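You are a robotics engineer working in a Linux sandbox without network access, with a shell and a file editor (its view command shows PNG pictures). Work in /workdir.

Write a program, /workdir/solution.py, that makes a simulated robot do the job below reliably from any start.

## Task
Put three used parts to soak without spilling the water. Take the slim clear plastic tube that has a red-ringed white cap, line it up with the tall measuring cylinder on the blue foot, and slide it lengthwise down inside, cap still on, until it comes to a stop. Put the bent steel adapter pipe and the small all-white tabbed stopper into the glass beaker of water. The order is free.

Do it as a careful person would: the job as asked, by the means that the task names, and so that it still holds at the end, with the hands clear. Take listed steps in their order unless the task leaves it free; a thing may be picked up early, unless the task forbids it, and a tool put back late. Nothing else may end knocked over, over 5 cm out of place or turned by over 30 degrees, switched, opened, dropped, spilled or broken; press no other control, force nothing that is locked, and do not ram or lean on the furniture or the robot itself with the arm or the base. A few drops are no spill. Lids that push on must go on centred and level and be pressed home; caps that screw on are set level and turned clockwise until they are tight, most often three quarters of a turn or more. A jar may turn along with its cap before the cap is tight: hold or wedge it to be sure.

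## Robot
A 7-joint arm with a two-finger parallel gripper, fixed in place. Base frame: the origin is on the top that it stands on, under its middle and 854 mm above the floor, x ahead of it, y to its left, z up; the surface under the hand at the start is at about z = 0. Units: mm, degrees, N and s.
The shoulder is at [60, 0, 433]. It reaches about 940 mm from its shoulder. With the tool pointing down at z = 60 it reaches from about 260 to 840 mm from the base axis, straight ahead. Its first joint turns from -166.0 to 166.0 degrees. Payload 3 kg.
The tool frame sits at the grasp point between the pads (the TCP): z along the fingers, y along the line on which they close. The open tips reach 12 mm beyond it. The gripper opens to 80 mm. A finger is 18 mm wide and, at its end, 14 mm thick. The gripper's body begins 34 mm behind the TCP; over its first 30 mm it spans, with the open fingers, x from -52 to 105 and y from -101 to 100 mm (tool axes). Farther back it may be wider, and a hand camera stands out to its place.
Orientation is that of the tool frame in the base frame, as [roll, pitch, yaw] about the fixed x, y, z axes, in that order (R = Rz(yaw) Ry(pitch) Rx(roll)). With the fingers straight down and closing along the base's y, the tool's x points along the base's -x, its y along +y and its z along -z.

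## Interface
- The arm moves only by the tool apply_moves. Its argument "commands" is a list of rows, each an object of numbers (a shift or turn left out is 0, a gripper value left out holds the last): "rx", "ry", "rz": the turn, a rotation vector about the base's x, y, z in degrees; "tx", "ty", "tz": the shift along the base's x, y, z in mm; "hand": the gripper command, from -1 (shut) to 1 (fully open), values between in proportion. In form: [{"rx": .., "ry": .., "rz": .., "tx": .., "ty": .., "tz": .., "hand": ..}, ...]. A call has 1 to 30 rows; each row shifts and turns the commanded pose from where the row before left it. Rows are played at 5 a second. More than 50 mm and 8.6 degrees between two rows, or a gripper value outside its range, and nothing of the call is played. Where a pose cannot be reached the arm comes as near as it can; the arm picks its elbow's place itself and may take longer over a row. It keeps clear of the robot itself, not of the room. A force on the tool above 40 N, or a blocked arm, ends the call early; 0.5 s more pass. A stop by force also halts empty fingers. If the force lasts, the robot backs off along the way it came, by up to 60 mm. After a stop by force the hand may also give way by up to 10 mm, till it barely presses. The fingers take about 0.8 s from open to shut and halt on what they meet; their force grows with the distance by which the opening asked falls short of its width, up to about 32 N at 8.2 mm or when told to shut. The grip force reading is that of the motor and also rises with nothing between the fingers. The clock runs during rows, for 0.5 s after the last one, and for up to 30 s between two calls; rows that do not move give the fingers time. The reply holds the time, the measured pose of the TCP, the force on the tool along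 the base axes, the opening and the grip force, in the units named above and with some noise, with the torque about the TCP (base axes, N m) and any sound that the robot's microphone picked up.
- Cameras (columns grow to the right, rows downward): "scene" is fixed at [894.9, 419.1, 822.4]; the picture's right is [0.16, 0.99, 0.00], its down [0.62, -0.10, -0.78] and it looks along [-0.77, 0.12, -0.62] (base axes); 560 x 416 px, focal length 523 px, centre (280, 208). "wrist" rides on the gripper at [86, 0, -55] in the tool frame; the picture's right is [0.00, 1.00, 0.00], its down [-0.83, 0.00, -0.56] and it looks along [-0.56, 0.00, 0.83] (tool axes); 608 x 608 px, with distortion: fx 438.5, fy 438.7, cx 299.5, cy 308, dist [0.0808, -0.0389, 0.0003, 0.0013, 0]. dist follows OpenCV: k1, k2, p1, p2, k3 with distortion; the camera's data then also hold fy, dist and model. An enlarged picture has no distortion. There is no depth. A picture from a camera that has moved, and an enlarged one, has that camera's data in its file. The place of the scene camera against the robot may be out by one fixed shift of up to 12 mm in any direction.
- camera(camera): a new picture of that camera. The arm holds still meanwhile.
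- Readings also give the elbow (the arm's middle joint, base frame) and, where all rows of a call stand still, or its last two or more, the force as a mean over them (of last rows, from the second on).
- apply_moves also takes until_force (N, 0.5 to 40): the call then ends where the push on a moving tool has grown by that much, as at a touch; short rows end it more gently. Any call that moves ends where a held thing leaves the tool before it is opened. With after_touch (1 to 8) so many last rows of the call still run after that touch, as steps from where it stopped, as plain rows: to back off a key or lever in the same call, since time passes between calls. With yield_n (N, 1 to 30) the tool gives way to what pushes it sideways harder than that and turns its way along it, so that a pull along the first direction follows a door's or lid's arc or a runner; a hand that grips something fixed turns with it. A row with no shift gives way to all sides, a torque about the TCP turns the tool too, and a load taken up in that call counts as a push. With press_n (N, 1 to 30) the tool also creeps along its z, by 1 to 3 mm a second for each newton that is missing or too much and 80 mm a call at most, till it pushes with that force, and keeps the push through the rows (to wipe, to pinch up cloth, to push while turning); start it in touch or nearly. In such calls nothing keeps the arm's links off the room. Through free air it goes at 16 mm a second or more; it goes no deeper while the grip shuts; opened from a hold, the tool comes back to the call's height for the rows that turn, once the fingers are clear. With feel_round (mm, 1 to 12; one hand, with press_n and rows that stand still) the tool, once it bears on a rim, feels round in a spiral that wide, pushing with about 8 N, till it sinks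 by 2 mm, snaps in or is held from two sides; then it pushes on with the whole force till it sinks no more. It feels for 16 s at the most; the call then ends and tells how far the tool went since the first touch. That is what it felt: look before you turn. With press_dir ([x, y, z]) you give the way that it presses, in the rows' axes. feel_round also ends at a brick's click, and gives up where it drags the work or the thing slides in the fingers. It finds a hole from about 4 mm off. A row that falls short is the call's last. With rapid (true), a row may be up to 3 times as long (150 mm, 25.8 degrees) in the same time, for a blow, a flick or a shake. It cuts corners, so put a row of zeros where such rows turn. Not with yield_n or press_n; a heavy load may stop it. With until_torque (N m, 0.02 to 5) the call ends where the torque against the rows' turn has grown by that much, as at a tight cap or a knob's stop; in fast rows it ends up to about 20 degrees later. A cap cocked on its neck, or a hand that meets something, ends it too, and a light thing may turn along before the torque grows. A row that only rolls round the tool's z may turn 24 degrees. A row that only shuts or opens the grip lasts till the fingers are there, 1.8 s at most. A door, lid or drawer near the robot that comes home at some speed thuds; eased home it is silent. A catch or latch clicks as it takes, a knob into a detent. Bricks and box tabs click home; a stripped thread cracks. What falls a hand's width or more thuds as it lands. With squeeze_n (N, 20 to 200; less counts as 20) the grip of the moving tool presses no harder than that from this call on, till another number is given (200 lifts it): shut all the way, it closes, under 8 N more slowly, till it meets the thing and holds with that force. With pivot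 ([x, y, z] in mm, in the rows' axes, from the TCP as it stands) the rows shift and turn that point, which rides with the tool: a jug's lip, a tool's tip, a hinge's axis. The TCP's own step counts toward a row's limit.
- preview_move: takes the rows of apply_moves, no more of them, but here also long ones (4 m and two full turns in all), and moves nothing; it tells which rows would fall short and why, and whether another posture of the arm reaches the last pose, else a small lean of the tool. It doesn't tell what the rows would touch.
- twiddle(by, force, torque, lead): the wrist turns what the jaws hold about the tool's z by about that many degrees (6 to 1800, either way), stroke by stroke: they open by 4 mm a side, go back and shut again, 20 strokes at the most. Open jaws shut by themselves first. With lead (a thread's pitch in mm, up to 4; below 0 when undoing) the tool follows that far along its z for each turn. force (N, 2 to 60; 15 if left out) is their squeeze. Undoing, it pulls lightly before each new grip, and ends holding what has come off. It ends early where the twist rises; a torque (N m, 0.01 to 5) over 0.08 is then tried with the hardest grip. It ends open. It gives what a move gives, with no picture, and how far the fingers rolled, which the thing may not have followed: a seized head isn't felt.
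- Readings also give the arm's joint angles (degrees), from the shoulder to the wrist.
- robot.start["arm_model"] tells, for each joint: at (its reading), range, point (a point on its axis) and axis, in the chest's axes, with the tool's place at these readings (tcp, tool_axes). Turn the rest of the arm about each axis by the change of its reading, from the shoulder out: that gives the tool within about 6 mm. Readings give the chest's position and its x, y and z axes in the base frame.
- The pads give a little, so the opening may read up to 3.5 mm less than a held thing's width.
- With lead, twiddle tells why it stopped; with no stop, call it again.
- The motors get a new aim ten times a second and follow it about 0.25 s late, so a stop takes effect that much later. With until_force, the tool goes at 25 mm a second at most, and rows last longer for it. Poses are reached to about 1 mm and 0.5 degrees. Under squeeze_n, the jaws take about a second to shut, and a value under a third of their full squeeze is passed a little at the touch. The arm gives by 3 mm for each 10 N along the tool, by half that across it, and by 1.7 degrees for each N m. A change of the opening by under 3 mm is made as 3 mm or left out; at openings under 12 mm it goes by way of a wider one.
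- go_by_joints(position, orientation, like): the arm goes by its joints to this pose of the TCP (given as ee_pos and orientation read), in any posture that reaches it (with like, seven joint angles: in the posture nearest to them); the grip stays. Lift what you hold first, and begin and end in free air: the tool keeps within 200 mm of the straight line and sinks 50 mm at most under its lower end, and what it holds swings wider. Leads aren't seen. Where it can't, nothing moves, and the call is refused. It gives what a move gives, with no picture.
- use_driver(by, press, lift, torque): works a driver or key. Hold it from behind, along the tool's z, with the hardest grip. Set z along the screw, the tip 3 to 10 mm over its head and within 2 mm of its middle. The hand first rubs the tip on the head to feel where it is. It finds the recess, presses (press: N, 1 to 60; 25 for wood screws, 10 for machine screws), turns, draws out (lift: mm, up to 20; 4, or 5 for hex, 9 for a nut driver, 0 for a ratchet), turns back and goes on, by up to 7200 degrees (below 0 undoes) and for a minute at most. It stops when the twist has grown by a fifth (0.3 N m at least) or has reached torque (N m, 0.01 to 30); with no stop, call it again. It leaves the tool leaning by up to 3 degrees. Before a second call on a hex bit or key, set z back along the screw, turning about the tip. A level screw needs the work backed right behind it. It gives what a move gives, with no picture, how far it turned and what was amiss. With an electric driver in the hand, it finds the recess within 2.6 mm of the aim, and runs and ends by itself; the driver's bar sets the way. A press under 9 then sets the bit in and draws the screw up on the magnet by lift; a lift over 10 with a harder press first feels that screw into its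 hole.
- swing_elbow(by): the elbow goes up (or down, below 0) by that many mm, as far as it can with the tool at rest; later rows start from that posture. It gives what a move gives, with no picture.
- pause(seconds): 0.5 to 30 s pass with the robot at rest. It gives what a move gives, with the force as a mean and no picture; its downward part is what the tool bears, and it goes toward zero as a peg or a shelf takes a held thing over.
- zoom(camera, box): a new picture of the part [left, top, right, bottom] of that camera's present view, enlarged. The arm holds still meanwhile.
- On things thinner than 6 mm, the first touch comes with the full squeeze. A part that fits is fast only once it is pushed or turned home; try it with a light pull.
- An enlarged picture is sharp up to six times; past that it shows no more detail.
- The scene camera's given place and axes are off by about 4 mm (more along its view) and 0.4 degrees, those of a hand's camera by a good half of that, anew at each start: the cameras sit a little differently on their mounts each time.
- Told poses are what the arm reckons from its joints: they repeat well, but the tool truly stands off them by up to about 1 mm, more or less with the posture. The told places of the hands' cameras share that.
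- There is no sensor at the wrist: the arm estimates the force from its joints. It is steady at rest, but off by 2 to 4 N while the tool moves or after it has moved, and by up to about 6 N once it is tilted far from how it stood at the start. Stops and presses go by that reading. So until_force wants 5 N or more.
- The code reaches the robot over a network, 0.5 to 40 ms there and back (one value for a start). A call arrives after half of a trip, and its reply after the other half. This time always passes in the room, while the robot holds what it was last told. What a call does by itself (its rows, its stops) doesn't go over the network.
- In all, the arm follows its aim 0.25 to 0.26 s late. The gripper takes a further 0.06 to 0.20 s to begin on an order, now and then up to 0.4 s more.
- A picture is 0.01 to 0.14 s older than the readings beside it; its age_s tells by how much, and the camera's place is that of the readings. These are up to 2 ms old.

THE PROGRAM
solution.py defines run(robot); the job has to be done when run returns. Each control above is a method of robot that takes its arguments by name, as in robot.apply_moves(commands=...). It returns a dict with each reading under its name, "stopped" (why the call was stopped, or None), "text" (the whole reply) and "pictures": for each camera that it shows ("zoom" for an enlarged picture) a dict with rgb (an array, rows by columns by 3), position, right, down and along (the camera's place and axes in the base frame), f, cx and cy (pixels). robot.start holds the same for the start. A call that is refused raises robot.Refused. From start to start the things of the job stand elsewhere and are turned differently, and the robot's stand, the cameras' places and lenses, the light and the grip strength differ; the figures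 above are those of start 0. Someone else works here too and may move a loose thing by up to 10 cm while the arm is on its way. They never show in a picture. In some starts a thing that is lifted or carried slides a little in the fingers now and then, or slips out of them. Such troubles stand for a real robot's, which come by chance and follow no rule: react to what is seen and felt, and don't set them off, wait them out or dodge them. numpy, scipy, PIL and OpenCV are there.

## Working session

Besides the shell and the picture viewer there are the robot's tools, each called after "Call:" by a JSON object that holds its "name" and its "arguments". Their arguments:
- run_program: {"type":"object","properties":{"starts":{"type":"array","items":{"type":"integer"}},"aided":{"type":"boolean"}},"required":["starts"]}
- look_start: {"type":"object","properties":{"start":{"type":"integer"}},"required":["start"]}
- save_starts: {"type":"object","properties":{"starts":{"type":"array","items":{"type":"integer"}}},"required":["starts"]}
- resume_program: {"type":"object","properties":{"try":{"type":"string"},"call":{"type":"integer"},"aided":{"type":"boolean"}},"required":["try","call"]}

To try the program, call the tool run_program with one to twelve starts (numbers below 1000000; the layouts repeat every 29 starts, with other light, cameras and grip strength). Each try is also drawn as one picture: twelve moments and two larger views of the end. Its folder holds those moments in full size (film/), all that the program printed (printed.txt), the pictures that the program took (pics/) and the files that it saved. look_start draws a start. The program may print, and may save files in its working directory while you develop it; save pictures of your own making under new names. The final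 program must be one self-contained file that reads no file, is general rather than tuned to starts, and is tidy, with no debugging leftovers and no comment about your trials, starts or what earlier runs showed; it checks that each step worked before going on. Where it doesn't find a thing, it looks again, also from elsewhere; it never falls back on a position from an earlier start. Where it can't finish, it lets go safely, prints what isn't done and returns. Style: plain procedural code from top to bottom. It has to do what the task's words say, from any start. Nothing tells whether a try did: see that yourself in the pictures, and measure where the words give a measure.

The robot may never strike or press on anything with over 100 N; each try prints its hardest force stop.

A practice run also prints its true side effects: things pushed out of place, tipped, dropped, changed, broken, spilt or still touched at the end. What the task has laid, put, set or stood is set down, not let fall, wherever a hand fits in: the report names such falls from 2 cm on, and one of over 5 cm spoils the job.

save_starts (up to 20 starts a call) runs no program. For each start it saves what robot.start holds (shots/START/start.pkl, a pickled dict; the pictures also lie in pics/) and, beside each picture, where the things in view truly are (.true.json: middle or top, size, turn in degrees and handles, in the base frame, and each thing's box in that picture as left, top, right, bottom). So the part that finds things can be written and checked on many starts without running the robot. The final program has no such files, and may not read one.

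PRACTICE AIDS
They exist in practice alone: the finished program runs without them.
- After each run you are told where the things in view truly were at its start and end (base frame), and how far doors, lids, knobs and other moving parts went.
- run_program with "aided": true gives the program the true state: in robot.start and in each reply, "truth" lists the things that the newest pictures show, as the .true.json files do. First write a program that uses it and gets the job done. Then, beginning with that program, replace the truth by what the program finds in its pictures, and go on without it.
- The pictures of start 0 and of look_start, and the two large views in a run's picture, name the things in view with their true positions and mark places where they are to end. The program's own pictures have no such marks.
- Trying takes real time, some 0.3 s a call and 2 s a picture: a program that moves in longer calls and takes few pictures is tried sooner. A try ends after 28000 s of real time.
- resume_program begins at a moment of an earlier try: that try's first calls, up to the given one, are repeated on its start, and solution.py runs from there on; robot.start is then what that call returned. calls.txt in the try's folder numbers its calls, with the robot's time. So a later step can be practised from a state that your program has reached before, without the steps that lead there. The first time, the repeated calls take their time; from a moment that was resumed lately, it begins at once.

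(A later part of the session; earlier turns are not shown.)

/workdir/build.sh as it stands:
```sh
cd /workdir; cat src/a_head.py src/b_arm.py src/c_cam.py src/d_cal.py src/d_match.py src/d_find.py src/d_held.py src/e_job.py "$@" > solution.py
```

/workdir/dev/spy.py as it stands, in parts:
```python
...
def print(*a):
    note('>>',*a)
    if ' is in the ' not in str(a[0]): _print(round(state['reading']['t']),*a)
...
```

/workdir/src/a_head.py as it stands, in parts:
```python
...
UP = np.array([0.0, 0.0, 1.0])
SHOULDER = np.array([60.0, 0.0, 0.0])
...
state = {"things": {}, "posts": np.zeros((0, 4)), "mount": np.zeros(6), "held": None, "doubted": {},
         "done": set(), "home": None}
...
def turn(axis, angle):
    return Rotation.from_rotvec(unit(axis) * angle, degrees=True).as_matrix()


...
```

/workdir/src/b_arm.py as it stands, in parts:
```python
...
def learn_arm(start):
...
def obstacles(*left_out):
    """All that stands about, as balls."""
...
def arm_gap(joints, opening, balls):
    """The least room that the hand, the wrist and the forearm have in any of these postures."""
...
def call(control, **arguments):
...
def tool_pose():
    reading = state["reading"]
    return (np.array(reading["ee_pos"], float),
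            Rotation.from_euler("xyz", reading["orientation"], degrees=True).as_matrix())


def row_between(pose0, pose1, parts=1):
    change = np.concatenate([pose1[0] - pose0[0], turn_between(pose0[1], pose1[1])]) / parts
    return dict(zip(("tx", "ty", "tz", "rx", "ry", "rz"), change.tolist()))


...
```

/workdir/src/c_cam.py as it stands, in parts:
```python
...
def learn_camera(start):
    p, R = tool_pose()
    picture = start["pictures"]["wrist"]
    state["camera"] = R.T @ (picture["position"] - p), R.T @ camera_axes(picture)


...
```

Call:
{"name": "run_program", "arguments": {"starts": [226], "aided": true}}

```text
start 226: the program ran to its end; ended at 6 s after 4 calls; force stops 0; side effects: none; picture: runs/056_start226/film.png
truly, at the start (base frame, mm): plastic reservoir tube middle [331.0, 461.0, 9.0], turned -135.0 degrees; measuring cylinder middle [393.0, 774.0, 121.0], turned -173.0 degrees; white tabbed stopper middle [384.0, 569.0, 6.0], turned 37.0 degrees; lab beaker middle [-1.0, 568.0, 44.0], turned -7.0 degrees; bent steel adapter middle [33.0, 324.0, 5.0], turned -135.0 degrees
truly, at the end (base frame, mm): plastic reservoir tube middle [331.0, 461.0, 9.0], turned -135.0 degrees; measuring cylinder middle [393.0, 774.0, 121.0], turned -173.0 degrees; white tabbed stopper middle [384.0, 569.0, 6.0], turned 37.0 degrees; lab beaker middle [-1.0, 568.0, 44.0], turned -7.0 degrees; bent steel adapter middle [33.0, 324.0, 5.0], turned -135.0 degrees
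start [-151.2, 381.6, 567.0] [52.1, -40.0, 48.9, 120.2, 29.0, 88.8, 92.8] [-88.0, -89.0, 709.8] [0.0, 0.0, 0.0] None gap -39 t: 0.0
ee_pos: [-151.2, 381.6, 567.0]
orientation: [-180.0, 0.0, 180.0]
ft_force: [0.0, 0.0, 0.0]
ft_torque: [0.0, 0.0, 0.0]
width: 80.1
gripper_force: 0.0
join
swing [-67.5, 417.5, 567.1] [-3.6, -85.2, 46.2, 114.5, 63.3, 126.3, 62.9] [-246.0, 79.2, 516.2] [-1.5, -1.1, -0.1] None gap -45 t: 3.1
ee_pos: [-67.5, 417.5, 567.1]
orientation: [179.9, 0.0, 168.2]
ft_force: [-1.5, -1.1, -0.1]
ft_torque: [-0.07, -0.23, -0.01]
width: 80.1
gripper_force: 0
swing [-50.9, 420.5, 567.1] [-6.6, -86.3, 45.5, 114.6, 63.8, 127.3, 62.2] [-243.1, 94.1, 511.0] [-1.3, -1.2, 0.3] None gap -48 t: 4.1
ee_pos: [-50.9, 420.5, 567.1]
orientation: [179.8, 0.0, 166.0]
ft_force: [-1.3, -1.2, 0.3]
ft_torque: [-0.03, -0.17, -0.01]
width: 80.1
gripper_force: 0.
swing [-51.0, 420.4, 567.0] [-6.6, -86.3, 45.5, 114.6, 63.8, 127.3, 62.2] [-243.1, 94.1, 511.0] [-1.3, -1.2, 0.5] None gap -48 t: 4.8
ee_pos: [-51.0, 420.4, 567.0]
orientation: [179.9, 0.0, 166.0]
ft_force: [-1.3, -1.2, 0.5]
ft_torque: [-0.02, -0.18, 0.0]
width: 80.1
gripper_force: 0.1

elbow [-51.0, 420.4, 567.0] [-6.6, -86.3, 45.5, 114.6, 63.8, 127.3, 62.2] [-243.1, 94.1, 511.0] [-1.4, -1.3, 0.5] None gap -48 t: 5.7
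ee_pos: [-51.0, 420.4, 567.0]
orientation: [179.9, 0.0, 166.0]
ft_force: [-1.4, -1.3, 0.5]
ft_torque: [-0.01, -0.18, 0.0]
width: 80.1
gripper_force: 0.1
```

```bash
cd /workdir && cat > dev/x6.py <<'E'

def run(robot):
    state["robot"], state["reading"] = robot, robot.start
    learn_arm(robot.start); learn_camera(robot.start)
    def rep(tag):
        r=state["reading"]; print(tag,r['ee_pos'],r['joint angles'],r['elbow'],r.get('stopped'),'gap',round(arm_gap(np.array([r["joint angles"]]),80,obstacles())))
    p, R = tool_pose()
    for d in ((150,0,0),(100,-100,0),(0,0,-100),(0,0,150),(100,100,0)):
        print(d,call("preview_move",commands=[dict(tx=d[0],ty=d[1],tz=d[2])])["text"][:330])
    q=np.array(state["reading"]["joint angles"])
    for a in (-35,-60):
        spin = turn(UP, a)
        try:
            r=call("go_by_joints",position=(SHOULDER + spin @ (p - SHOULDER)).tolist(),orientation=Rotation.from_matrix(spin@R).as_euler('xyz',degrees=True).tolist(),like=(q+(a,0,0,0,0,0,0)).tolist()); rep('joints'); return
        except Setback as e: print(e)
    call("swing_elbow", by=150); rep('elbow')
E
bash build.sh dev/x6.py
```

```text
(no output)
```

Call:
{"name": "run_program", "arguments": {"starts": [226], "aided": true}}

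```text
start 226: the program ran to its end; ended at 1 s after 8 calls; force stops 0; side effects: none; picture: runs/057_start226/film.png
truly, at the start (base frame, mm): plastic reservoir tube middle [331.0, 461.0, 9.0], turned -135.0 degrees; measuring cylinder middle [393.0, 774.0, 121.0], turned -173.0 degrees; white tabbed stopper middle [384.0, 569.0, 6.0], turned 37.0 degrees; lab beaker middle [-1.0, 568.0, 44.0], turned -7.0 degrees; bent steel adapter middle [33.0, 324.0, 5.0], turned -135.0 degrees
truly, at the end (base frame, mm): plastic reservoir tube middle [331.0, 461.0, 9.0], turned -135.0 degrees; measuring cylinder middle [393.0, 774.0, 121.0], turned -173.0 degrees; white tabbed stopper middle [384.0, 569.0, 6.0], turned 37.0 degrees; lab beaker middle [-1.0, 568.0, 44.0], turned -7.0 degrees; bent steel adapter middle [33.0, 324.0, 5.0], turned -135.0 degrees
(150, 0, 0) would fall short: row 1 (row 1: the arm would meet the robot's body; short by 70.0 mm and 0.0 degrees; another posture of the arm reaches the last pose)
(100, -100, 0) would fall short: row 1 (row 1: the arm would meet the robot's body; short by 44.0 mm and 0.0 degrees; no clear posture reaches the last pose from here; it does with the tool turned by [-15.0, 0.0, 0.0] degrees about the base axes)
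(0, 0, -100) every row is in reach
(0, 0, 150) would fall short: row 1 (row 1: the arm would meet the robot's body; short by 68.0 mm and 0.0 degrees; no clear posture reaches the last pose from here; it does with the tool turned by [0.0, -15.0, 0.0] degrees about the base axes)
(100, 100, 0) would fall short: row 1 (row 1: the arm would meet the robot's body; short by 24.0 mm and 0.0 degrees; another posture of the arm reaches the last pose)
go_by_joints was refused: it found no way there; nothing moved
go_by_joints was refused: it found no way there; nothing moved
elbow [-151.1, 381.7, 567.0] [52.1, -40.0, 48.9, 120.2, 29.0, 88.8, 92.8] [-88.0, -89.0, 709.8] None gap -39
```

```bash
cd /workdir && cat > dev/x6.py <<'E'

def run(robot):
    state["robot"], state["reading"] = robot, robot.start
    learn_arm(robot.start); learn_camera(robot.start)
    p, R = tool_pose()
    goal=(np.array([250,400,560.]),R); ok=[]; n=0
    for d,r in product([(49,0,0),(35,35,0),(35,-35,0),(35,0,-35),(35,0,35),(0,0,-49),(0,49,0),(0,-49,0),(0,0,0),(0,0,49),(-49,0,0)],
                       [(0,0,0),(0,8.5,0),(0,-8.5,0),(8.5,0,0),(-8.5,0,0)]):
        for k in (1,3,6):
            mid=(p+k*np.array(d,float),Rotation.from_rotvec(k*np.array(r,float),degrees=True).as_matrix()@R)
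            rows=[row_between((p,R),mid,k)]*k+[row_between(mid,goal)]
            t=call("preview_move",commands=rows)["text"]; n+=1
            if "fall short" not in t: ok.append((d,r,k))
    print(n,len(ok),ok[:40])
E
bash build.sh dev/x6.py
```

```text
(no output)
```

Call:
{"name": "run_program", "arguments": {"starts": [226], "aided": true}}

```text
start 226: the program ran to its end; ended at 5 s after 165 calls; force stops 0; side effects: none; picture: runs/058_start226/film.png
truly, at the start (base frame, mm): plastic reservoir tube middle [331.0, 461.0, 9.0], turned -135.0 degrees; measuring cylinder middle [393.0, 774.0, 121.0], turned -173.0 degrees; white tabbed stopper middle [384.0, 569.0, 6.0], turned 37.0 degrees; lab beaker middle [-1.0, 568.0, 44.0], turned -7.0 degrees; bent steel adapter middle [33.0, 324.0, 5.0], turned -135.0 degrees
truly, at the end (base frame, mm): plastic reservoir tube middle [331.0, 461.0, 9.0], turned -135.0 degrees; measuring cylinder middle [393.0, 774.0, 121.0], turned -173.0 degrees; white tabbed stopper middle [384.0, 569.0, 6.0], turned 37.0 degrees; lab beaker middle [-1.0, 568.0, 44.0], turned -7.0 degrees; bent steel adapter middle [33.0, 324.0, 5.0], turned -135.0 degrees
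165 0 []
```

```bash
cd /workdir && ls && ls src dev old && cat build.sh && cat src/a_head.py src/b_arm.py
```

```text
build.sh
dev
old
pics
runs
shots
solution.py
src
start0
tab.py
dev:
astray.py
back.py
base.py
data.py
e_ad.py
e_coarse.py
e_fine.py
e_held.py
e_misc.py
e_tall.py
e_tube.py
e_tube2.py
ex1.py
ex2.py
ex3.py
ex4.py
force.py
kin.py
mock.py
mockall.sh
mont.py
probe_sim.py
replay.py
spy.py
stub.py
stub2.py
t1.py
t2.py
t3.py
t4.py
t5.py
t6.py
t7.py
t8.py
t9.py
t_post.py
t_start.py
t_start2.py
tagged.py
ut.py
v.py
x1.py
x2.py
x3.py
x4.py
x5.py
x6.py

old:
solution_0547.py
solution_0606.py
src_0356
src_0500
src_aided

src:
a_head.py
b_arm.py
c_cam.py
d_cal.py
d_find.py
d_held.py
d_match.py
e_job.py
cd /workdir; cat src/a_head.py src/b_arm.py src/c_cam.py src/d_cal.py src/d_match.py src/d_find.py src/d_held.py src/e_job.py "$@" > solution.py
"""Hang the capped tube in the measuring cylinder; put the stopper and the adapter into the beaker.

Lengths are in mm and angles in degrees, in the base frame. A pose is (position, rotation matrix).
A thing is a dict: "at" is its reference point and "axes" is its rotation matrix.
"""
from itertools import combinations, islice, product

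import cv2
import numpy as np
from scipy import fft
from scipy.optimize import least_squares
from scipy.spatial import ConvexHull, cKDTree
from scipy.spatial.transform import Rotation

UP = np.array([0.0, 0.0, 1.0])
SHOULDER = np.array([60.0, 0.0, 0.0])
BENCH = -4.0
TRAVEL = 400.0                      # height of the TCP at which the hand clears the glassware
LOW = 170.0                         # height of the TCP at which a small part is carried where there is room
MARGIN = 5.0                        # the least room that a plan leaves round the hand and the arm
ATTEMPTS = 5                        # at a part, before the next one has its turn
OPENING = 44.0                      # of the fingers on their way to a grasp

WORKSPACE = (np.array([340.0, 350.0, 0.0]), 580)        # the middle and the radius of all that is searched
# Ways to look over the bench: the bearings of the stops, the camera's height and how far out it aims.
SWEEPS = [((5, 28, 51, 74, 97), 650, 600), ((15, 35, 55, 75, 95, 115), 560, 520)]

NAMES = ("cylinder", "beaker", "stopper", "adapter", "tube")
VESSELS = {"stopper": "beaker", "adapter": "beaker", "tube": "cylinder"}
# The reference points: the middle of a vessel's rim, of the stopper's disc, of the tube's red ring
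# (x runs to the tip) and of the adapter's bend (x runs to the plain end, BEND to the flange).
LEVELS = {"cylinder": 245.0, "beaker": 90.0, "stopper": 8.0, "tube": 9.0, "adapter": 3.0, "foot": 0.0}
RIMS = {"cylinder": 14.2, "beaker": 33.3}       # radii of the dark rings that their rims show
WIDTHS = {"cylinder": (24, 34), "stopper": (7, 24), "tube": (13, 21), "adapter": (8, 15)}
SPANS = {"cylinder": 22, "beaker": 42, "stopper": 35, "tube": 105, "adapter": 70, "foot": 50}      # of their patterns
TURNS = {"tube": list(product(range(0, 360, 4), [1])), "adapter": list(product(range(0, 360, 8), [1, -1]))}
ROUGH = {"cylinder": 0.3, "beaker": 0.15, "stopper": 0.25, "tube": 0.15, "adapter": 0.2}     # scores from afar
SURE = {"cylinder": 0.35, "beaker": 0.4, "stopper": 0.15, "tube": 0.4, "adapter": 0.2}       # and from close by
SHOWS = {"stopper": 0.05, "adapter": 0.04, "tube": 0.003}       # the least share of its vessel's mouth
SLIDES = {"tube": 4.0, "adapter": 12.0}         # the least slide in the fingers that can be told
FITS = {"tube": 0.25, "adapter": 0.17}          # the least score of a part that is seen in the fingers
BARREL, TABS, TIP = 9.0, 14.0, 117.0            # the tube's radius; how far its tabs and tip lie
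PLAY = 3.0                                      # how far off the cylinder's axis the tube still goes in
PIPE, FLANGE, ARC, LEG = 6.4, 10.5, 40.0, 48.0  # the adapter's radii and the length of its legs
BEND = np.array([-np.sqrt(0.5), np.sqrt(0.5), 0.0])
# Each thing as balls (x, y, z, radius) round its reference point.
SHAPES = {
    "cylinder": np.array([(14.2 * np.cos(a), 14.2 * np.sin(a), -z, 1.5)
                          for z in range(0, 240, 15) for a in np.radians(range(0, 360, 45))]
                         + [(26 * np.cos(a), 26 * np.sin(a), -247, 9) for a in np.radians(range(0, 360, 30))]
                         + [(0, 0, -255, 17)]),
    "beaker": np.array([(34.3 * np.cos(a), 34.3 * np.sin(a), -z, 1.5)
                        for z in range(0, 90, 20) for a in np.radians(range(0, 360, 20 if z else 10))]),
    "stopper": np.array([(0, 0, 0, 12.0)]),
    "tube": np.array([(x, 0, 0, BARREL) for x in range(0, 100, 8)] + [(TIP - 3, 0, 0, 3)]),
    "adapter": np.array([(s, 0, 0, PIPE) for s in range(42, -1, -6)]
                        + [(*(s * BEND), PIPE) for s in range(6, 40, 6)] + [(*(44 * BEND), FLANGE)]),
}
# The hand without its fingers, as boxes (low corner, high corner) in the tool frame.
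HAND = [((-22, -103, -112), (22, 103, -34)), ((-45, -45, -170), (45, 45, -100)),
        ((-30, -104, -160), (30, 104, -100)), ((-54, -17, -85), (0, 17, -45)),
        ((74, -15, -86), (112, 15, -48)), ((0, -8, -105), (80, 8, -68))]

state = {"things": {}, "posts": np.zeros((0, 4)), "mount": np.zeros(6), "held": None, "doubted": {},
         "done": set(), "home": None}


class Setback(Exception):
    """A step did not work out and has to be begun anew."""


class Lost(Setback):
    """A thing was searched for everywhere and not found."""


# ---------------------------------------------------------------- geometry

def unit(v):
    return np.asarray(v, float) / np.linalg.norm(v)


def heading(angle):
    return np.array([np.cos(np.radians(angle)), np.sin(np.radians(angle)), 0.0])


def bearing(point):
    """The direction in which a point lies from the shoulder."""
    return np.degrees(np.arctan2(point[1], point[0] - SHOULDER[0]))


def turn(axis, angle):
    return Rotation.from_rotvec(unit(axis) * angle, degrees=True).as_matrix()


def frame(z, x):
    """The rotation matrix with this z axis and with its x axis as near to x as can be."""
    z = unit(z)
    x = unit(x - z * (x @ z))
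    return np.column_stack([x, np.cross(z, x), z])


def turn_between(R0, R1):
    return Rotation.from_matrix(R1 @ R0.T).as_rotvec(degrees=True)


def at_height(point, z):
    return np.array([point[0], point[1], z])


def balls_of(name, thing):
    """A thing as rows of x, y, z and radius."""
    shape = SHAPES[name]
    return np.column_stack([thing["at"] + shape[:, :3] @ thing["axes"].T, shape[:, 3]])


def middle_of(name, thing):
    return thing["at"] if name in RIMS else balls_of(name, thing)[:, :3].mean(0)


def apart(name, one, other):
    """How far any bit of a thing moves between two of its places."""
    return np.linalg.norm(balls_of(name, one) - balls_of(name, other), axis=1).max()


def gap_between(balls, others):
    return (np.linalg.norm(balls[:, None, :3] - others[:, :3], axis=2) - balls[:, 3:] - others[:, 3]).min()


# ---------------------------------------------------------------- the arm and what is in its way

def learn_arm(start):
    model = start["arm_model"]
    chest = np.array(start["chest axes"])
    state["arm"] = {"at": np.array(model["at"]), "range": np.array(model["range"]).T,
                    "point": np.array(model["point"]) @ chest + start["chest position"],
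                    "axis": np.array([unit(a @ chest) for a in np.array(model["axis"])]),
                    "tool": tool_pose()}


def forward(joints):
    """For rows of joint angles: the tool's positions and rotations, the joints' points and axes."""
    arm = state["arm"]
    R = np.tile(np.eye(3), (len(joints), 1, 1))
    shift = np.zeros((len(joints), 3))
    points, axes = [], []
    for j in range(7):
        points.append(R @ arm["point"][j] + shift)
        axes.append(R @ arm["axis"][j])
        change = (joints[:, j, None] - arm["at"][j]) * arm["axis"][j]
        R = R @ Rotation.from_rotvec(change, degrees=True).as_matrix()
        shift = points[-1] - R @ arm["point"][j]
    return R @ arm["tool"][0] + shift, R @ arm["tool"][1], np.stack(points, 1), np.stack(axes, 1)


def solve_joints(joints, positions, rotations):
    """Follow to nearby poses with the least joint motion, as the arm does; also give the miss."""
    low, high = state["arm"]["range"]
    for _ in range(12):
        p, R, points, axes = forward(joints)
        twist = Rotation.from_matrix(rotations @ R.transpose(0, 2, 1)).as_rotvec()
        error = np.column_stack([(positions - p) / 300, twist])
        miss = 300 * np.linalg.norm(error, axis=1)
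        if miss.max() < 0.3:
            break
        jacobian = np.concatenate([np.cross(axes, p[:, None] - points) / 300, axes], 2)
        for _ in range(2):
            normal = jacobian.transpose(0, 2, 1) @ jacobian + 1e-4 * np.eye(6)
            step = np.degrees(jacobian @ np.linalg.solve(normal, error[..., None]))[..., 0]
            jacobian[((joints <= low) & (step < 0)) | ((joints >= high) & (step > 0))] = 0
        step /= np.maximum(1, np.abs(step).max(1, keepdims=True) / 10)
        joints = np.clip(joints + step, low, high)
    return joints, miss


def obstacles(*left_out):
    """All that stands about, as balls."""
    balls = [state["posts"],
             [(x, 200, 85, 20) for x in range(-180, 140, 25)],          # edges of the robot's plate
             [(135, y, 85, 20) for y in range(-115, 210, 25)],
             [(-160, 170, z, 26) for z in range(100, 1000, 30)]]        # the robot's mast
    for name, thing in state["things"].items():
        if name not in left_out:
            balls.append(balls_of(name, thing))
    return np.vstack(balls)


def hand_gap(positions, rotations, opening, balls):
    """The least room, for each pose, between the hand with its load and the balls or the bench."""
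    half = opening / 2
    fingers = [((-x, -half - y, z0), (x, half + y, z1)) for x, y, z0, z1 in
               ((9, 15, -6, 12), (10, 19.5, -12, -6), (11, 23, -18, -12), (11, 26.5, -34, -18))]
    near = cKDTree(positions).query(balls[:, :3])[0] < 280
    gap = np.full(len(positions), 60.0)
    local = (balls[near, :3] - positions[:, None]) @ rotations
    for low, high in HAND + fingers:
        outside = np.maximum(np.maximum(low - local, local - high), 0)
        gap = np.minimum(gap, (np.linalg.norm(outside, axis=2) - balls[near, 3]).min(1, initial=60))
    for low, high in HAND:
        lowest = positions[:, 2] + np.minimum(rotations[:, 2] * low, rotations[:, 2] * high).sum(1)
        gap = np.minimum(gap, 4 * (lowest - BENCH - 8))
    held = state["held"]
    if held:
        load = [(ball[:3], ball[3]) for ball in balls_of(held["name"], held)]
        if held["name"] == "tube":                  # it may swing down at any time
            load += [(held["at"] - depth * rotations[:, None, 2], 5) for depth in (40, 80, TIP)]
        for centre, radius in load:
            room = np.linalg.norm(local - centre, axis=2) - radius - balls[near, 3]
            gap = np.minimum(gap, room.min(1, initial=60))
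    return gap


def arm_gap(joints, opening, balls):
    """The least room that the hand, the wrist and the forearm have in any of these postures."""
    p, R, points, axes = forward(joints)
    elbow, wrist, side = points[:, 3], points[:, 5], axes[:, 5]
    links = [(p - 185 * R[:, :, 2], 50), (p - 215 * R[:, :, 2], 52), (wrist - 15 * side, 56)]
    links += [(wrist + share * (elbow - wrist) + offset * side, radius) for share, offset, radius in
              ((0, 75, 56), (0.15, 75, 50), (0.3, 65, 48), (0.45, 35, 62), (0.65, 0, 62), (1, 0, 75))]
    gap = hand_gap(p, R, opening, balls).min()
    for centre, radius in links:
        room = np.linalg.norm(centre[:, None] - balls[:, :3], axis=2) - balls[:, 3] - radius
        gap = min(gap, room.min(), centre[:, 2].min() - radius - 40)
    return gap


def within_reach(p, R):
    """A pose drawn in towards the shoulder so far that the arm is not at full stretch."""
    wrist = p - 210 * R[:, 2] - at_height(SHOULDER, 433)
    reach = 695 + 88 * np.linalg.norm(np.cross(unit(wrist), R[:, 2]))
    return p - max(0, np.linalg.norm(wrist) - reach) * heading(bearing(p)), R


def routes_to(pose, height):
    """Up, across and down to a pose: directly, and by way of the wrist's middle position."""
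    p0, R0 = tool_pose()
    p1, R1 = pose
    first, last = (within_reach(at_height(p, max(p[2], height)), R) for p, R in ((p0, R0), (p1, R1)))
    middle = (first[0] + last[0]) / 2
    halfway = Rotation.from_rotvec(turn_between(R0, R1) / 2, degrees=True).as_matrix() @ R0
    outward = heading(bearing(middle))
    return [[first, within_reach(middle, R), last, pose] for R in (halfway, frame(0.3 * outward - UP, -outward))]


def follow(routes):
    """The joint angles along each route after its first lift, and whether the arm can keep to it."""
    joints = np.tile(state["reading"]["joint angles"], (len(routes), 1))
    joints[:, 3] = np.maximum(joints[:, 3], 32)     # from full stretch, the elbow bends the usual way
    alive = np.ones(len(routes), bool)
    p0, R0 = (np.array([part] * len(routes)) for part in tool_pose())
    track = []
    for number, leg in enumerate(zip(*routes)):
        p1, R1 = (np.array(part) for part in zip(*leg))
        twist = Rotation.from_matrix(R1 @ R0.transpose(0, 2, 1)).as_rotvec(degrees=True)
        length = max(np.linalg.norm(p1 - p0, axis=1).max() / 35, np.linalg.norm(twist, axis=1).max() / 10)
        for share in np.linspace(0, 1, int(length) + 2)[1:]:
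            if alive.any():
                R = Rotation.from_rotvec(share * twist, degrees=True).as_matrix() @ R0
                joints[alive], miss = solve_joints(joints[alive], (p0 + share * (p1 - p0))[alive], R[alive])
                alive[alive] = miss < 1.0
            if number or share == 1:
                track.append(joints.copy())
        p0, R0 = p1, R1
    return np.stack(track, 1), alive


def tightness(gap):
    return max(0, 30 - gap) + 3 * max(0, 12 - gap)


def rank(options, opening, target=None, heights=(TRAVEL,)):
    """Yield, best first, those options whose "poses" the arm can go through in turn, each with a "route"
    that leads to them. The hand may come close to the target; all else is given some room."""
    if not options:
        return
    balls = obstacles(target)
    vessel = balls_of(target, state["things"][target]) if state["held"] and target else None
    room = np.min([hand_gap(*map(np.array, zip(*poses)), opening, balls)
                   for poses in zip(*(option["poses"] for option in options))], axis=0)
    order = np.argsort([option["cost"] + tightness(gap) for option, gap in zip(options, room)])
    order = [i for i in order if room[i] > MARGIN][:480]
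    low, high = state["arm"]["range"]
    for begin in range(0, len(order), 40):
        plans = [dict(options[i], number=i, route=route, cost=options[i]["cost"] + (height - heights[0]) / 15)
                 for i in order[begin:begin + 40] for height in heights
                 for route in routes_to(options[i]["poses"][0], height)]
        tracks, alive = follow([plan["route"] + plan["poses"][1:] for plan in plans])
        for plan, track in zip(plans, tracks):
            spare = np.minimum(track - low, high - track)[len(track) // 4:].min()
            plan["cost"] += (np.abs(np.diff(track, axis=0)).sum() / 60 + 1.5 * max(0, 15 - spare)
                             + max(0, np.abs(track[:, 2]).max() - 45) / 2)
        clear = {}
        for i in sorted(np.flatnonzero(alive), key=lambda i: plans[i]["cost"]):
            plan, track, number = plans[i], tracks[i], plans[i]["number"]
            if number in clear and clear[number]["cost"] < plan["cost"] + tightness(room[number]):
                continue
            gap = arm_gap(track, opening, balls)
            if gap < MARGIN and gap < arm_gap(track[:1], opening, balls) - 0.5:
                continue
            if vessel is None or arm_gap(track, opening, vessel) > 0:
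                plan.update(cost=plan["cost"] + tightness(gap), gap=gap)
                clear[number] = min(plan, clear.get(number, plan), key=lambda plan: plan["cost"])
        yield from sorted(clear.values(), key=lambda plan: plan["cost"])


# ---------------------------------------------------------------- moving

def call(control, **arguments):
    try:
        reply = getattr(state["robot"], control)(**arguments)
    except state["robot"].Refused as refusal:
        raise Setback(f"{control} was refused: {refusal}")
    if "ee_pos" in reply:
        state["reading"] = reply
    return reply


def tool_pose():
    reading = state["reading"]
    return (np.array(reading["ee_pos"], float),
            Rotation.from_euler("xyz", reading["orientation"], degrees=True).as_matrix())


def row_between(pose0, pose1, parts=1):
    change = np.concatenate([pose1[0] - pose0[0], turn_between(pose0[1], pose1[1])]) / parts
    return dict(zip(("tx", "ty", "tz", "rx", "ry", "rz"), change.tolist()))


def slide_to(pose, step, **options):
    """Go straight to a pose by so many mm a row. True if something stopped the move."""
    now = tool_pose()
    length = max(np.linalg.norm(pose[0] - now[0]), 5.5 * np.linalg.norm(turn_between(now[1], pose[1])))
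    count = int(length / step) + 1
    for done in range(0, count, 30):
        rows = [row_between(now, pose, count)] * min(30, count - done)
        if call("apply_moves", commands=rows, **options)["stopped"]:
            return True
    return False


def note_release():
    """The hand is empty now: note where the thing left it, and give its name."""
    p, R = tool_pose()
    held, state["held"] = state["held"], None
    name = held["name"]
    state["things"][name] = {"at": at_height(p + R @ held["at"], LEVELS[name]), "axes": held["lay"]}
    return name


def check_load():
    if state["held"] and state["reading"]["width"] < 4:
        raise Setback(f"the {note_release()} slipped out of the fingers")


def move_to(pose, step=40):
    """A move through free air, which must end at its pose with the load still in hand."""
    stopped = slide_to(pose, min(step, 28) if state["held"] else step)
    if stopped and state["held"]:
        call("pause", seconds=1)
    check_load()
    if stopped or np.linalg.norm(tool_pose()[0] - pose[0]) > 6:
        raise Setback(f"a move fell short ({state['reading']['stopped']})")


def settle_at(pose):
    move_to(pose, 10)
    if np.linalg.norm(tool_pose()[0] - pose[0]) > 0.7:
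        move_to(pose, 1)


def first_in_reach(plans):
    """The best plan that the arm's own preview agrees with, or None."""
    for plan in islice(plans, 12):
        poses = [tool_pose()] + plan["route"] + plan["poses"][1:]
        rows = [row_between(a, b) for a, b in zip(poses, poses[1:])]
        if "fall short" not in call("preview_move", commands=rows)["text"]:
            return plan
    return None


def travel(plan):
    for pose in plan["route"]:
        now = tool_pose()
        if np.linalg.norm(pose[0] - now[0]) > 2 or np.linalg.norm(turn_between(now[1], pose[1])) > 1:
            move_to(pose)
            if state["held"]:
                state["held"]["trail"].append(pose)


def set_opening(width, **options):
    call("apply_moves", commands=[{"hand": width / 40 - 1}] * 2, **options)


def raise_elbow():
    if abs(state["reading"]["joint angles"][2]) > 30:
        call("swing_elbow", by=150)


def leave_mast():
    """If the arm stands close by the robot's mast, swing it round towards the front."""
    if arm_gap(np.array([state["reading"]["joint angles"]]), 80, obstacles()) < 2 * MARGIN:
        p, R = tool_pose()
        spin = turn(UP, -30)
        slide_to((SHOULDER + spin @ (p - SHOULDER), spin @ R), 15)
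        raise_elbow()


def rise(height=TRAVEL):
    """Lift the hand and bring the elbow back to the top."""
    p, R = tool_pose()
    if p[2] < height - 5:
        slide_to(within_reach(at_height(p, height), R), 30)
    raise_elbow()
```

```bash
cd /workdir && cat src/e_job.py && cat dev/x6.py
```

```text
# ---------------------------------------------------------------- picking up

def grasp_on(point, way, lean, flip=1):
    """The pose with the fingertips astride a point, just off the bench and leaning towards way."""
    R = frame(way * np.sin(np.radians(lean)) - UP * np.cos(np.radians(lean)), flip * way)
    return at_height(point, BENCH + 1.5 + 12 * abs(R[2, 2]) + 9 * abs(R[2, 0])), R


def option_for(pose, cost, **notes):
    """Come down on a grasp from above; the way in slants where the reach is short."""
    p, R = pose
    inward = max(0.0, np.linalg.norm((p - SHOULDER)[:2]) - 800) / 3 * heading(bearing(p))
    return {"cost": cost, "poses": [(p + 70 * UP - inward, R), pose], "stretch": None, **notes}


def working_grasps(name, thing):
    """Grasps from which a part can go into its vessel: the long parts are taken by one end."""
    at, axes = thing["at"], thing["axes"]
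    if name == "stopper":                           # held level, its thin rim can wedge in the pads' grooves
        return [option_for(grasp_on(at - heading(side) * 5 * np.sin(np.radians(lean)), heading(side), lean),
                           2 * abs(abs(lean) - 32), release=25)
                for side, lean in product(bearing(at) + np.arange(0, 360, 15), (32, 39, 24, 14, -12))]
    if name == "tube":
        leans = (30, 15, 0)
        ends = [(at + (TABS - 4.5) * axes[:, 0], axes[:, 0], 0, 34, True)]
    else:
        leans = (40, 25, 12, 0)
        ends = [(at + (LEG - 11) * axes[:, 0], -axes[:, 0], 0, 19, False),
                (at + (LEG - 20) * axes @ BEND, -axes @ BEND, 15, 28, False)]
    options = []
    for (point, way, cost, release, by_front), lean in product(ends, leans):
        way = unit(way * (1, 1, 0))
        front = 12 * np.sin(np.radians(lean)) + 9 * np.cos(np.radians(lean)) if by_front else 0
        options.append(option_for(grasp_on(point - front * way, way, lean), cost + (30 - lean) / 2, release=release))
    return options


def shifting_grasps(name, thing):
    """Any grasps that will do to move a thing a little way over the bench."""
    at, axes = thing["at"], thing["axes"]
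    if name == "cylinder":
        return [option_for((at - 24 * UP, grasp_on(at, heading(side), lean, flip)[1]), lean / 5)
                for side, lean, flip in product(bearing(at) + np.arange(0, 360, 30), (0, 30), (1, -1))]
    if name == "stopper":                           # far out, the hand comes down short of it and then stretches
        way = heading(bearing(at))
        return working_grasps(name, thing) + [
            option_for(grasp_on(at - short * way, way, 38), 3 * short, stretch=(short - 3) * way)
            for short in (16, 20, 24)]
    if name == "tube":
        holds = [(axes[:, 0], along) for along in (35, 55, 75, 90)]
    else:
        holds = [(axes[:, 0], along) for along in (14, 25, 36)] + [(axes @ BEND, along) for along in (14, 26)]
    return [option_for(grasp_on(at + along * way, unit(way * (1, 1, 0)), lean, flip),
                       abs(lean) / 3 + np.linalg.norm(at + along * way - middle_of(name, thing)) / 5)
            for (way, along), lean, flip in product(holds, (-38, -25, -12, 0, 12, 25, 38), (1, -1))]


def touch_down(pose):
    """Lower the hand to a pose, or to just above what it meets before that; tell by how much it fell short."""
    p, R = pose
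    back = tool_pose()[0] - p
    if np.linalg.norm(back) > 40:
        settle_at((p + 32 * unit(back), R))
    stopped = slide_to((p + 7 * unit(back), R), 4, until_force=7) or slide_to(pose, 1.2, until_force=7)
    check_load()
    short = tool_pose()[0][2] - p[2]
    if stopped or short > 1.2:                      # unless it was stopped, the arm still bears down
        slide_to((tool_pose()[0] + (2.3 if stopped else 2.3 + short) * UP, R), 2)
    return short


def grab(name, plan):
    """Go to a planned grasp, make sure that the thing is still there, and shut the fingers on it."""
    set_opening(OPENING)
    travel(plan)
    if not confirm(name, take_picture()):
        raise Setback(f"the {name} is not seen where it was; looking again")
    if touch_down(plan["poses"][1]) > 7:
        raise Setback(f"the hand met something on its way down to the {name}")
    if plan["stretch"] is not None:
        slide_to((tool_pose()[0] + plan["stretch"], tool_pose()[1]), 1, until_force=10)
    set_opening(0, squeeze_n=20 if name == "stopper" else 200)
    least, most = WIDTHS[name]
    if not least < state["reading"]["width"] < most:
        set_opening(OPENING)
        raise Setback(f"the fingers missed the {name}")
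    p, R = tool_pose()
    thing = state["things"].pop(name)
    held = {"name": name, "at": R.T @ (thing["at"] - p), "axes": R.T @ thing["axes"],
            "lay": thing["axes"], "taken": plan["poses"][:2], "trail": []}
    if name in SLIDES:                              # the pads turn a long part in line and centre it
        nearest = np.argsort((balls_of(name, held)[:, :3] ** 2).sum(1))[:2]
        line = np.subtract(*balls_of(name, held)[nearest, :3])
        held["axes"] = Rotation.align_vectors([line * (1, 0, 1)], [line])[0].as_matrix() @ held["axes"]
        held["at"][1] -= balls_of(name, held)[nearest[0], 1]
    state["held"] = held


def let_go(opening, lift):
    """Open the fingers this far, and lift the hand clear."""
    p, R = tool_pose()
    state["held"]["lay"] = R @ state["held"]["axes"]
    note_release()
    set_opening(opening)
    move_to((p + lift * UP, R), 9)


def laying_options():
    """Ways to lay down a long part that may have turned in the fingers. The hand turns to bring it level:
    pressing it flat on the bench would pry the cap off the tube."""
    held = state["held"]
    p, taken = held["taken"][1]
    balls = balls_of(held["name"], held)
    options = []
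    for angle, spare in product(range(-40, 71, 5), (4, 12, 20, 30, 40)):
        R = taken @ turn((0, 1, 0), angle)
        heights = balls[:, :3] @ R[2]
        z = max(p[2], (balls[:, 3] - heights).max()) + spare
        options.append({"cost": 4 * (z + heights.mean()), "poses": [(at_height(p, z + 70), R), (at_height(p, z), R)]})
    return options


def put_back():
    """Go back the way the hand came, and lay its load down where it was taken from."""
    held = state["held"]
    while held["trail"]:
        move_to(held["trail"].pop())
    plan = held["name"] in SLIDES and first_in_reach(rank(laying_options(), OPENING, None, (LOW,)))
    plan = plan or {"route": held["taken"][:1], "poses": held["taken"]}
    travel(plan)
    touch_down(plan["poses"][1])
    let_go(OPENING, 60)


def displaced(name, thing, offset, angle):
    """A thing turned about its middle and shifted."""
    middle = middle_of(name, thing)
    return {"at": middle + offset + turn(UP, angle) @ (thing["at"] - middle), "axes": turn(UP, angle) @ thing["axes"]}


def spots_near(name, distances, angles):
    """Bare spots to which a thing can be carried straight, as (cost, the thing there), best first."""
    thing, others = state["things"][name], obstacles(name)
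    room_here = gap_between(balls_of(name, thing), others)
    spots = []
    for side, far, angle in product(range(0, 360, 30), distances, angles):
        way = [displaced(name, thing, share * far * heading(side), share * angle) for share in np.linspace(0.1, 1, 7)]
        room = [gap_between(balls_of(name, there), others) for there in way]
        litter, overhang = litter_round(name, way[-1]), off_bench(way[-1]["at"])
        if min(room) > min(12, room_here - 1) and room[-1] > 25 and litter < 0.35 and overhang < 30:
            spots.append((far / 10 + abs(angle) / 8 + 60 * litter + overhang / 2, way[-1]))
    return sorted(spots, key=lambda spot: spot[0])


def plan_carry(name, spots):
    """A plan to take a thing, lift it a little and set it down at one of these spots; or None."""
    thing = state["things"][name]
    options = []
    for pick, (cost, there) in product(islice(rank(shifting_grasps(name, thing), OPENING, name), 10), spots):
        above, (p, R) = pick["poses"]
        spin = there["axes"] @ thing["axes"].T
        end = (there["at"] + spin @ (p - thing["at"]), spin @ R)
        lifted = p + 0.3 * (above[0] - p)
        options.append({"cost": cost + pick["cost"], "stretch": pick["stretch"],
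                        "poses": [above, (p, R), (lifted, R), (at_height(end[0], lifted[2]), end[1]), end]})
    return first_in_reach(rank(options, OPENING, name))


def carry(name, plan):
    grab(name, plan)
    move_to(plan["poses"][2], 6)
    move_to(plan["poses"][3], 10)
    touch_down(plan["poses"][4])
    let_go(OPENING, 60)


def plan_grasp(name):
    """A plan to take a part so that it can go into its vessel; or None."""
    return first_in_reach(rank(working_grasps(name, state["things"][name]), OPENING, name))


def stand_cylinder_aside(name, spots):
    """Move the cylinder to where it best leaves the way free for taking a part, or for carrying that
    to one of these spots. With the tube in it, the cylinder could not be stood back."""
    locate("cylinder")
    home, choices = state["things"]["cylinder"], []
    for cost, there in spots_near("cylinder", (100, 140, 180), (0,))[:20]:
        state["things"]["cylinder"] = there
        helps = (name != "tube" and plan_grasp(name)) or plan_carry(name, spots)
        state["things"]["cylinder"] = home
        if helps:
            to_beaker = np.linalg.norm((there["at"] - state["things"]["beaker"]["at"])[:2])
            choices.append((cost + helps["cost"] + max(0, 170 - to_beaker), there))
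    plan = plan_carry("cylinder", choices)
    if not plan:
        raise Setback(f"there is no room to take the {name}")
    print(f"standing the cylinder aside to get at the {name}")
    state["home"] = home
    carry("cylinder", plan)


def stand_cylinder_back():
    if state["home"]:
        locate("cylinder")
        if np.linalg.norm(state["things"]["cylinder"]["at"] - state["home"]["at"]) > 20:
            plan = plan_carry("cylinder", [(0, state["home"])])
            if not plan:
                raise Setback("there is no way to stand the cylinder back")
            carry("cylinder", plan)
        state["home"] = None


def make_room(name):
    """Move a part to a spot nearby at which it can be taken properly, or the cylinder out of the way."""
    near = spots_near(name, (40, 70, 100, 130), (0,) if name == "stopper" else (0, -40, 40, -90, 90))
    options = [dict(grasp, cost=cost + grasp["cost"] / 2, spot=i) for i, (cost, there) in enumerate(near)
               for grasp in working_grasps(name, there)[::9 if name == "stopper" else 1]]
    usable = {}
    for plan in islice(rank(options, OPENING, name), 120):
        usable.setdefault(plan["spot"], (plan["cost"], near[plan["spot"]][1]))
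    spots = list(usable.values())
    plan = plan_carry(name, spots)
    if not plan and not state["home"] and "tube" not in state["done"]:
        stand_cylinder_aside(name, spots)
        if name != "tube" and plan_grasp(name):
            return
        plan = plan_carry(name, spots)
    if not plan:
        raise Setback(f"there is no room to take the {name}")
    print(f"moving the {name} to where it can be taken properly")
    carry(name, plan)
    stand_cylinder_back()


def pick_up(name):
    """Take a part so that it can go into its vessel, and lift it a little."""
    for _ in range(4):
        check_vessels(locate(name)[0])
        plan = plan_grasp(name)
        if plan:
            grab(name, plan)
            held = state["held"]
            held.update(release=plan["release"], grasped=dict(held))
            if name == "tube":
                held["grasped"]["looks"] = barrel_detail(fine_detail(take_picture()), held)
            move_to(plan["poses"][0], 12)
            measure_held(take_picture())
            return
        make_room(name)
    raise Setback(f"there is no room to take the {name}")


# ---------------------------------------------------------------- putting in

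def hanging_poses(down, centre):
    """Tool rotations that point the held part's line (in tool axes) straight down, with the offset of its point."""
    upright = frame(down, np.array([0.0, 0.0, 1.0]))
    for side in range(0, 360, 15):
        R = frame(-UP, heading(side)) @ upright.T
        yield R, R @ centre


def cylinder_options():
    """Ways to hold the tube upright: first with its tip over the cylinder, then with its tabs on the rim."""
    held = state["held"]
    rim = state["things"]["cylinder"]["at"] + UP
    return [{"cost": 0, "poses": [(rim + height * UP - offset, R) for height in (TIP + 20, TABS)]}
            for R, offset in hanging_poses(held["axes"][:, 0], held["at"])]


def beaker_options():
    """Ways to lower the held part into the middle of the beaker, each as deep as the hand allows."""
    held = state["held"]
    rim = state["things"]["beaker"]["at"]
    balls = balls_of(held["name"], held)
    if held["name"] == "stopper":
        rotations = [frame(lean * heading(bearing(rim)) - UP, heading(side))
                     for side, lean in product(range(0, 360, 20), (0, 0.3))]
        offsets = [np.zeros(3)] * len(rotations)
    else:
        top, bottom = sorted((balls[0, :3], balls[-1, :3]), key=np.linalg.norm)
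        rotations, offsets = zip(*[pose for lean, share in product((0, 8, 16), (0.3, 0.45)) for pose in hanging_poses(
            turn((0, 1, 0), -lean) @ (bottom - top), 0.75 * (top + share * (bottom - top)) + 0.25 * held["at"])])
    glass = balls_of("beaker", state["things"]["beaker"])
    options = []
    for R, offset in zip(rotations, offsets):
        hang = (balls[:, 3] - balls[:, :3] @ R[2]).max()
        levels = np.arange(rim[2] + hang + 20, BENCH + 5 + hang, -2.0)
        positions = np.array([at_height(rim - offset, z) for z in levels])
        fits = hand_gap(positions, np.array([R] * len(levels)), held["release"], glass) > 3
        depth = np.cumprod(fits).sum() - 1
        if depth > 0 and levels[depth] - hang < rim[2] - 5:
            options.append({"cost": levels[depth] - hang, "poses": [(positions[0], R), (positions[depth], R)]})
    return options


def approach(vessel, list_options, heights):
    """Bring the held part over a vessel's mouth and give the plan's poses. There is a new plan if the
    part slides on the way, and a new look if the beaker is not seen under it."""
    in_place = False
    for _ in range(4):
        if not in_place:
            picture, _ = locate(vessel)
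            measure_held(picture)
            check_vessels(picture)
        plan = first_in_reach(rank(list_options(), state["held"]["release"], vessel, heights))
        if not plan:
            raise Setback(f"there is no way to the {vessel}'s mouth")
        travel(plan)
        settle_at(plan["poses"][0])
        picture = take_picture()
        in_place = vessel == "cylinder" or confirm(vessel, picture)
        if not measure_held(picture) and in_place:
            return plan["poses"]
    raise Setback(f"the {state['held']['name']} cannot be lined up with the {vessel}")


def hang_tube():
    """Slide the held tube down into the cylinder until its tabs bear on the rim. If it catches on the way in,
    it is tried where the mouth is likeliest to be: further off if its tip caught than if its shoulder did."""
    aside, ahead = (offsets.ravel() for offsets in grid(14, 1.0))
    distances = np.hypot(aside[:, None] - aside, ahead[:, None] - ahead)
    enters = 1 / (1 + np.exp(2 * (distances - PLAY)))
    for _ in range(2):
        (above, upright), (home, _) = approach("cylinder", cylinder_options, (TRAVEL + 15,))
        chance = (1 + (aside / 3) ** 2 + (ahead / 5) ** 2) ** -3
        for _ in range(9):
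            best = (enters @ chance).argmax()
            shift = upright @ state["held"]["axes"] @ (0, aside[best], ahead[best]) / 2
            R = Rotation.from_rotvec(np.cross(shift, UP) / TIP).as_matrix() @ upright     # a tilt does the other half
            settle_at((above + shift, R))
            stopped = any(slide_to((home + shift + height * UP, R), step, until_force=7)
                          for height, step in ((80, 2.5), (7, 4), (-8, 0.8)))
            check_load()
            short = tool_pose()[0][2] - home[2]
            if stopped and short < 16:
                slide_to((tool_pose()[0] + UP, R), 1)
                let_go(state["held"]["release"], 50)
                return
            print("the tube did not go home; drawing it out again")
            move_to((at_height(tool_pose()[0], above[2]), R), 10)
            if not stopped or measure_held(take_picture()):
                break
            fitting = (distances[best] > 10) == (short > TIP - TABS - 8)
            chance *= (1 - enters[best]) * np.where(fitting, 1, 0.03)
    raise Setback("the tube does not go into the cylinder")


def dips_into_beaker():
    """Is the lowest bit of the held part within the beaker?"""
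    measure_held(take_picture())
    p, R = tool_pose()
    balls = balls_of(state["held"]["name"], state["held"])
    lowest = min(p + balls[:, :3] @ R.T - state["things"]["beaker"]["at"], key=lambda ball: ball[2])
    return lowest[2] < 8 and np.linalg.norm(lowest[:2]) < RIMS["beaker"] - 2


def lower_into_beaker():
    """Lower the held part as far into the beaker as the hand can go, and let go of it there."""
    for _ in range(2):
        above, inside = approach("beaker", beaker_options, (LOW, 260, TRAVEL))
        slide_to(inside, 4, until_force=7)
        check_load()
        if tool_pose()[0][2] < inside[0][2] + 15 and dips_into_beaker():
            let_go(state["held"]["release"], above[0][2] - inside[0][2])
            return
        print(f"the {state['held']['name']} caught on the beaker; lifting it again")
        move_to(above, 10)
    raise Setback(f"the {state['held']['name']} does not go into the beaker")


# ---------------------------------------------------------------- the job

def clear_hand():
    """Have the hand empty, open and above everything."""
    if state["held"] and state["reading"]["width"] < 4:
        note_release()
    if state["held"]:
        put_back()
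    rise()
    set_opening(80)


def soak(name):
    """Put one part into its vessel, beginning anew after a setback. True once it is seen in there."""
    for attempt in range(ATTEMPTS + 1):
        try:
            clear_hand()
            stand_cylinder_back()
            way = state["things"][name]["at"] - state["things"][VESSELS[name]]["at"]
            if attempt and np.linalg.norm(way[:2]) < 42:
                if arrived(name):
                    return True
                print(f"the {name} is not in the {VESSELS[name]}")
            if attempt == ATTEMPTS:
                break
            pick_up(name)
            if name == "tube":
                hang_tube()
            else:
                lower_into_beaker()
        except Lost as loss:
            print(loss)
            break
        except Setback as setback:
            print(setback)
    return False


def run(robot):
    state["robot"], state["reading"] = robot, robot.start
    learn_arm(robot.start)
    learn_camera(robot.start)
    try:
        leave_mast()
        survey()
        for name in 2 * list(VESSELS):
            if name not in state["done"] and soak(name):
                print(f"the {name} is in the {VESSELS[name]}")
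                state["done"].add(name)
                del state["things"][name]
        clear_hand()
        stand_cylinder_back()
    except Setback as setback:
        print(setback)
    for name in VESSELS:
        if name not in state["done"]:
            print(f"not done: the {name} is not in the {VESSELS[name]}")

def run(robot):
    state["robot"], state["reading"] = robot, robot.start
    learn_arm(robot.start); learn_camera(robot.start)
    p, R = tool_pose()
    goal=(np.array([250,400,560.]),R); ok=[]; n=0
    for d,r in product([(49,0,0),(35,35,0),(35,-35,0),(35,0,-35),(35,0,35),(0,0,-49),(0,49,0),(0,-49,0),(0,0,0),(0,0,49),(-49,0,0)],
                       [(0,0,0),(0,8.5,0),(0,-8.5,0),(8.5,0,0),(-8.5,0,0)]):
        for k in (1,3,6):
            mid=(p+k*np.array(d,float),Rotation.from_rotvec(k*np.array(r,float),degrees=True).as_matrix()@R)
            rows=[row_between((p,R),mid,k)]*k+[row_between(mid,goal)]
            t=call("preview_move",commands=rows)["text"]; n+=1
            if "fall short" not in t: ok.append((d,r,k))
    print(n,len(ok),ok[:40])
```

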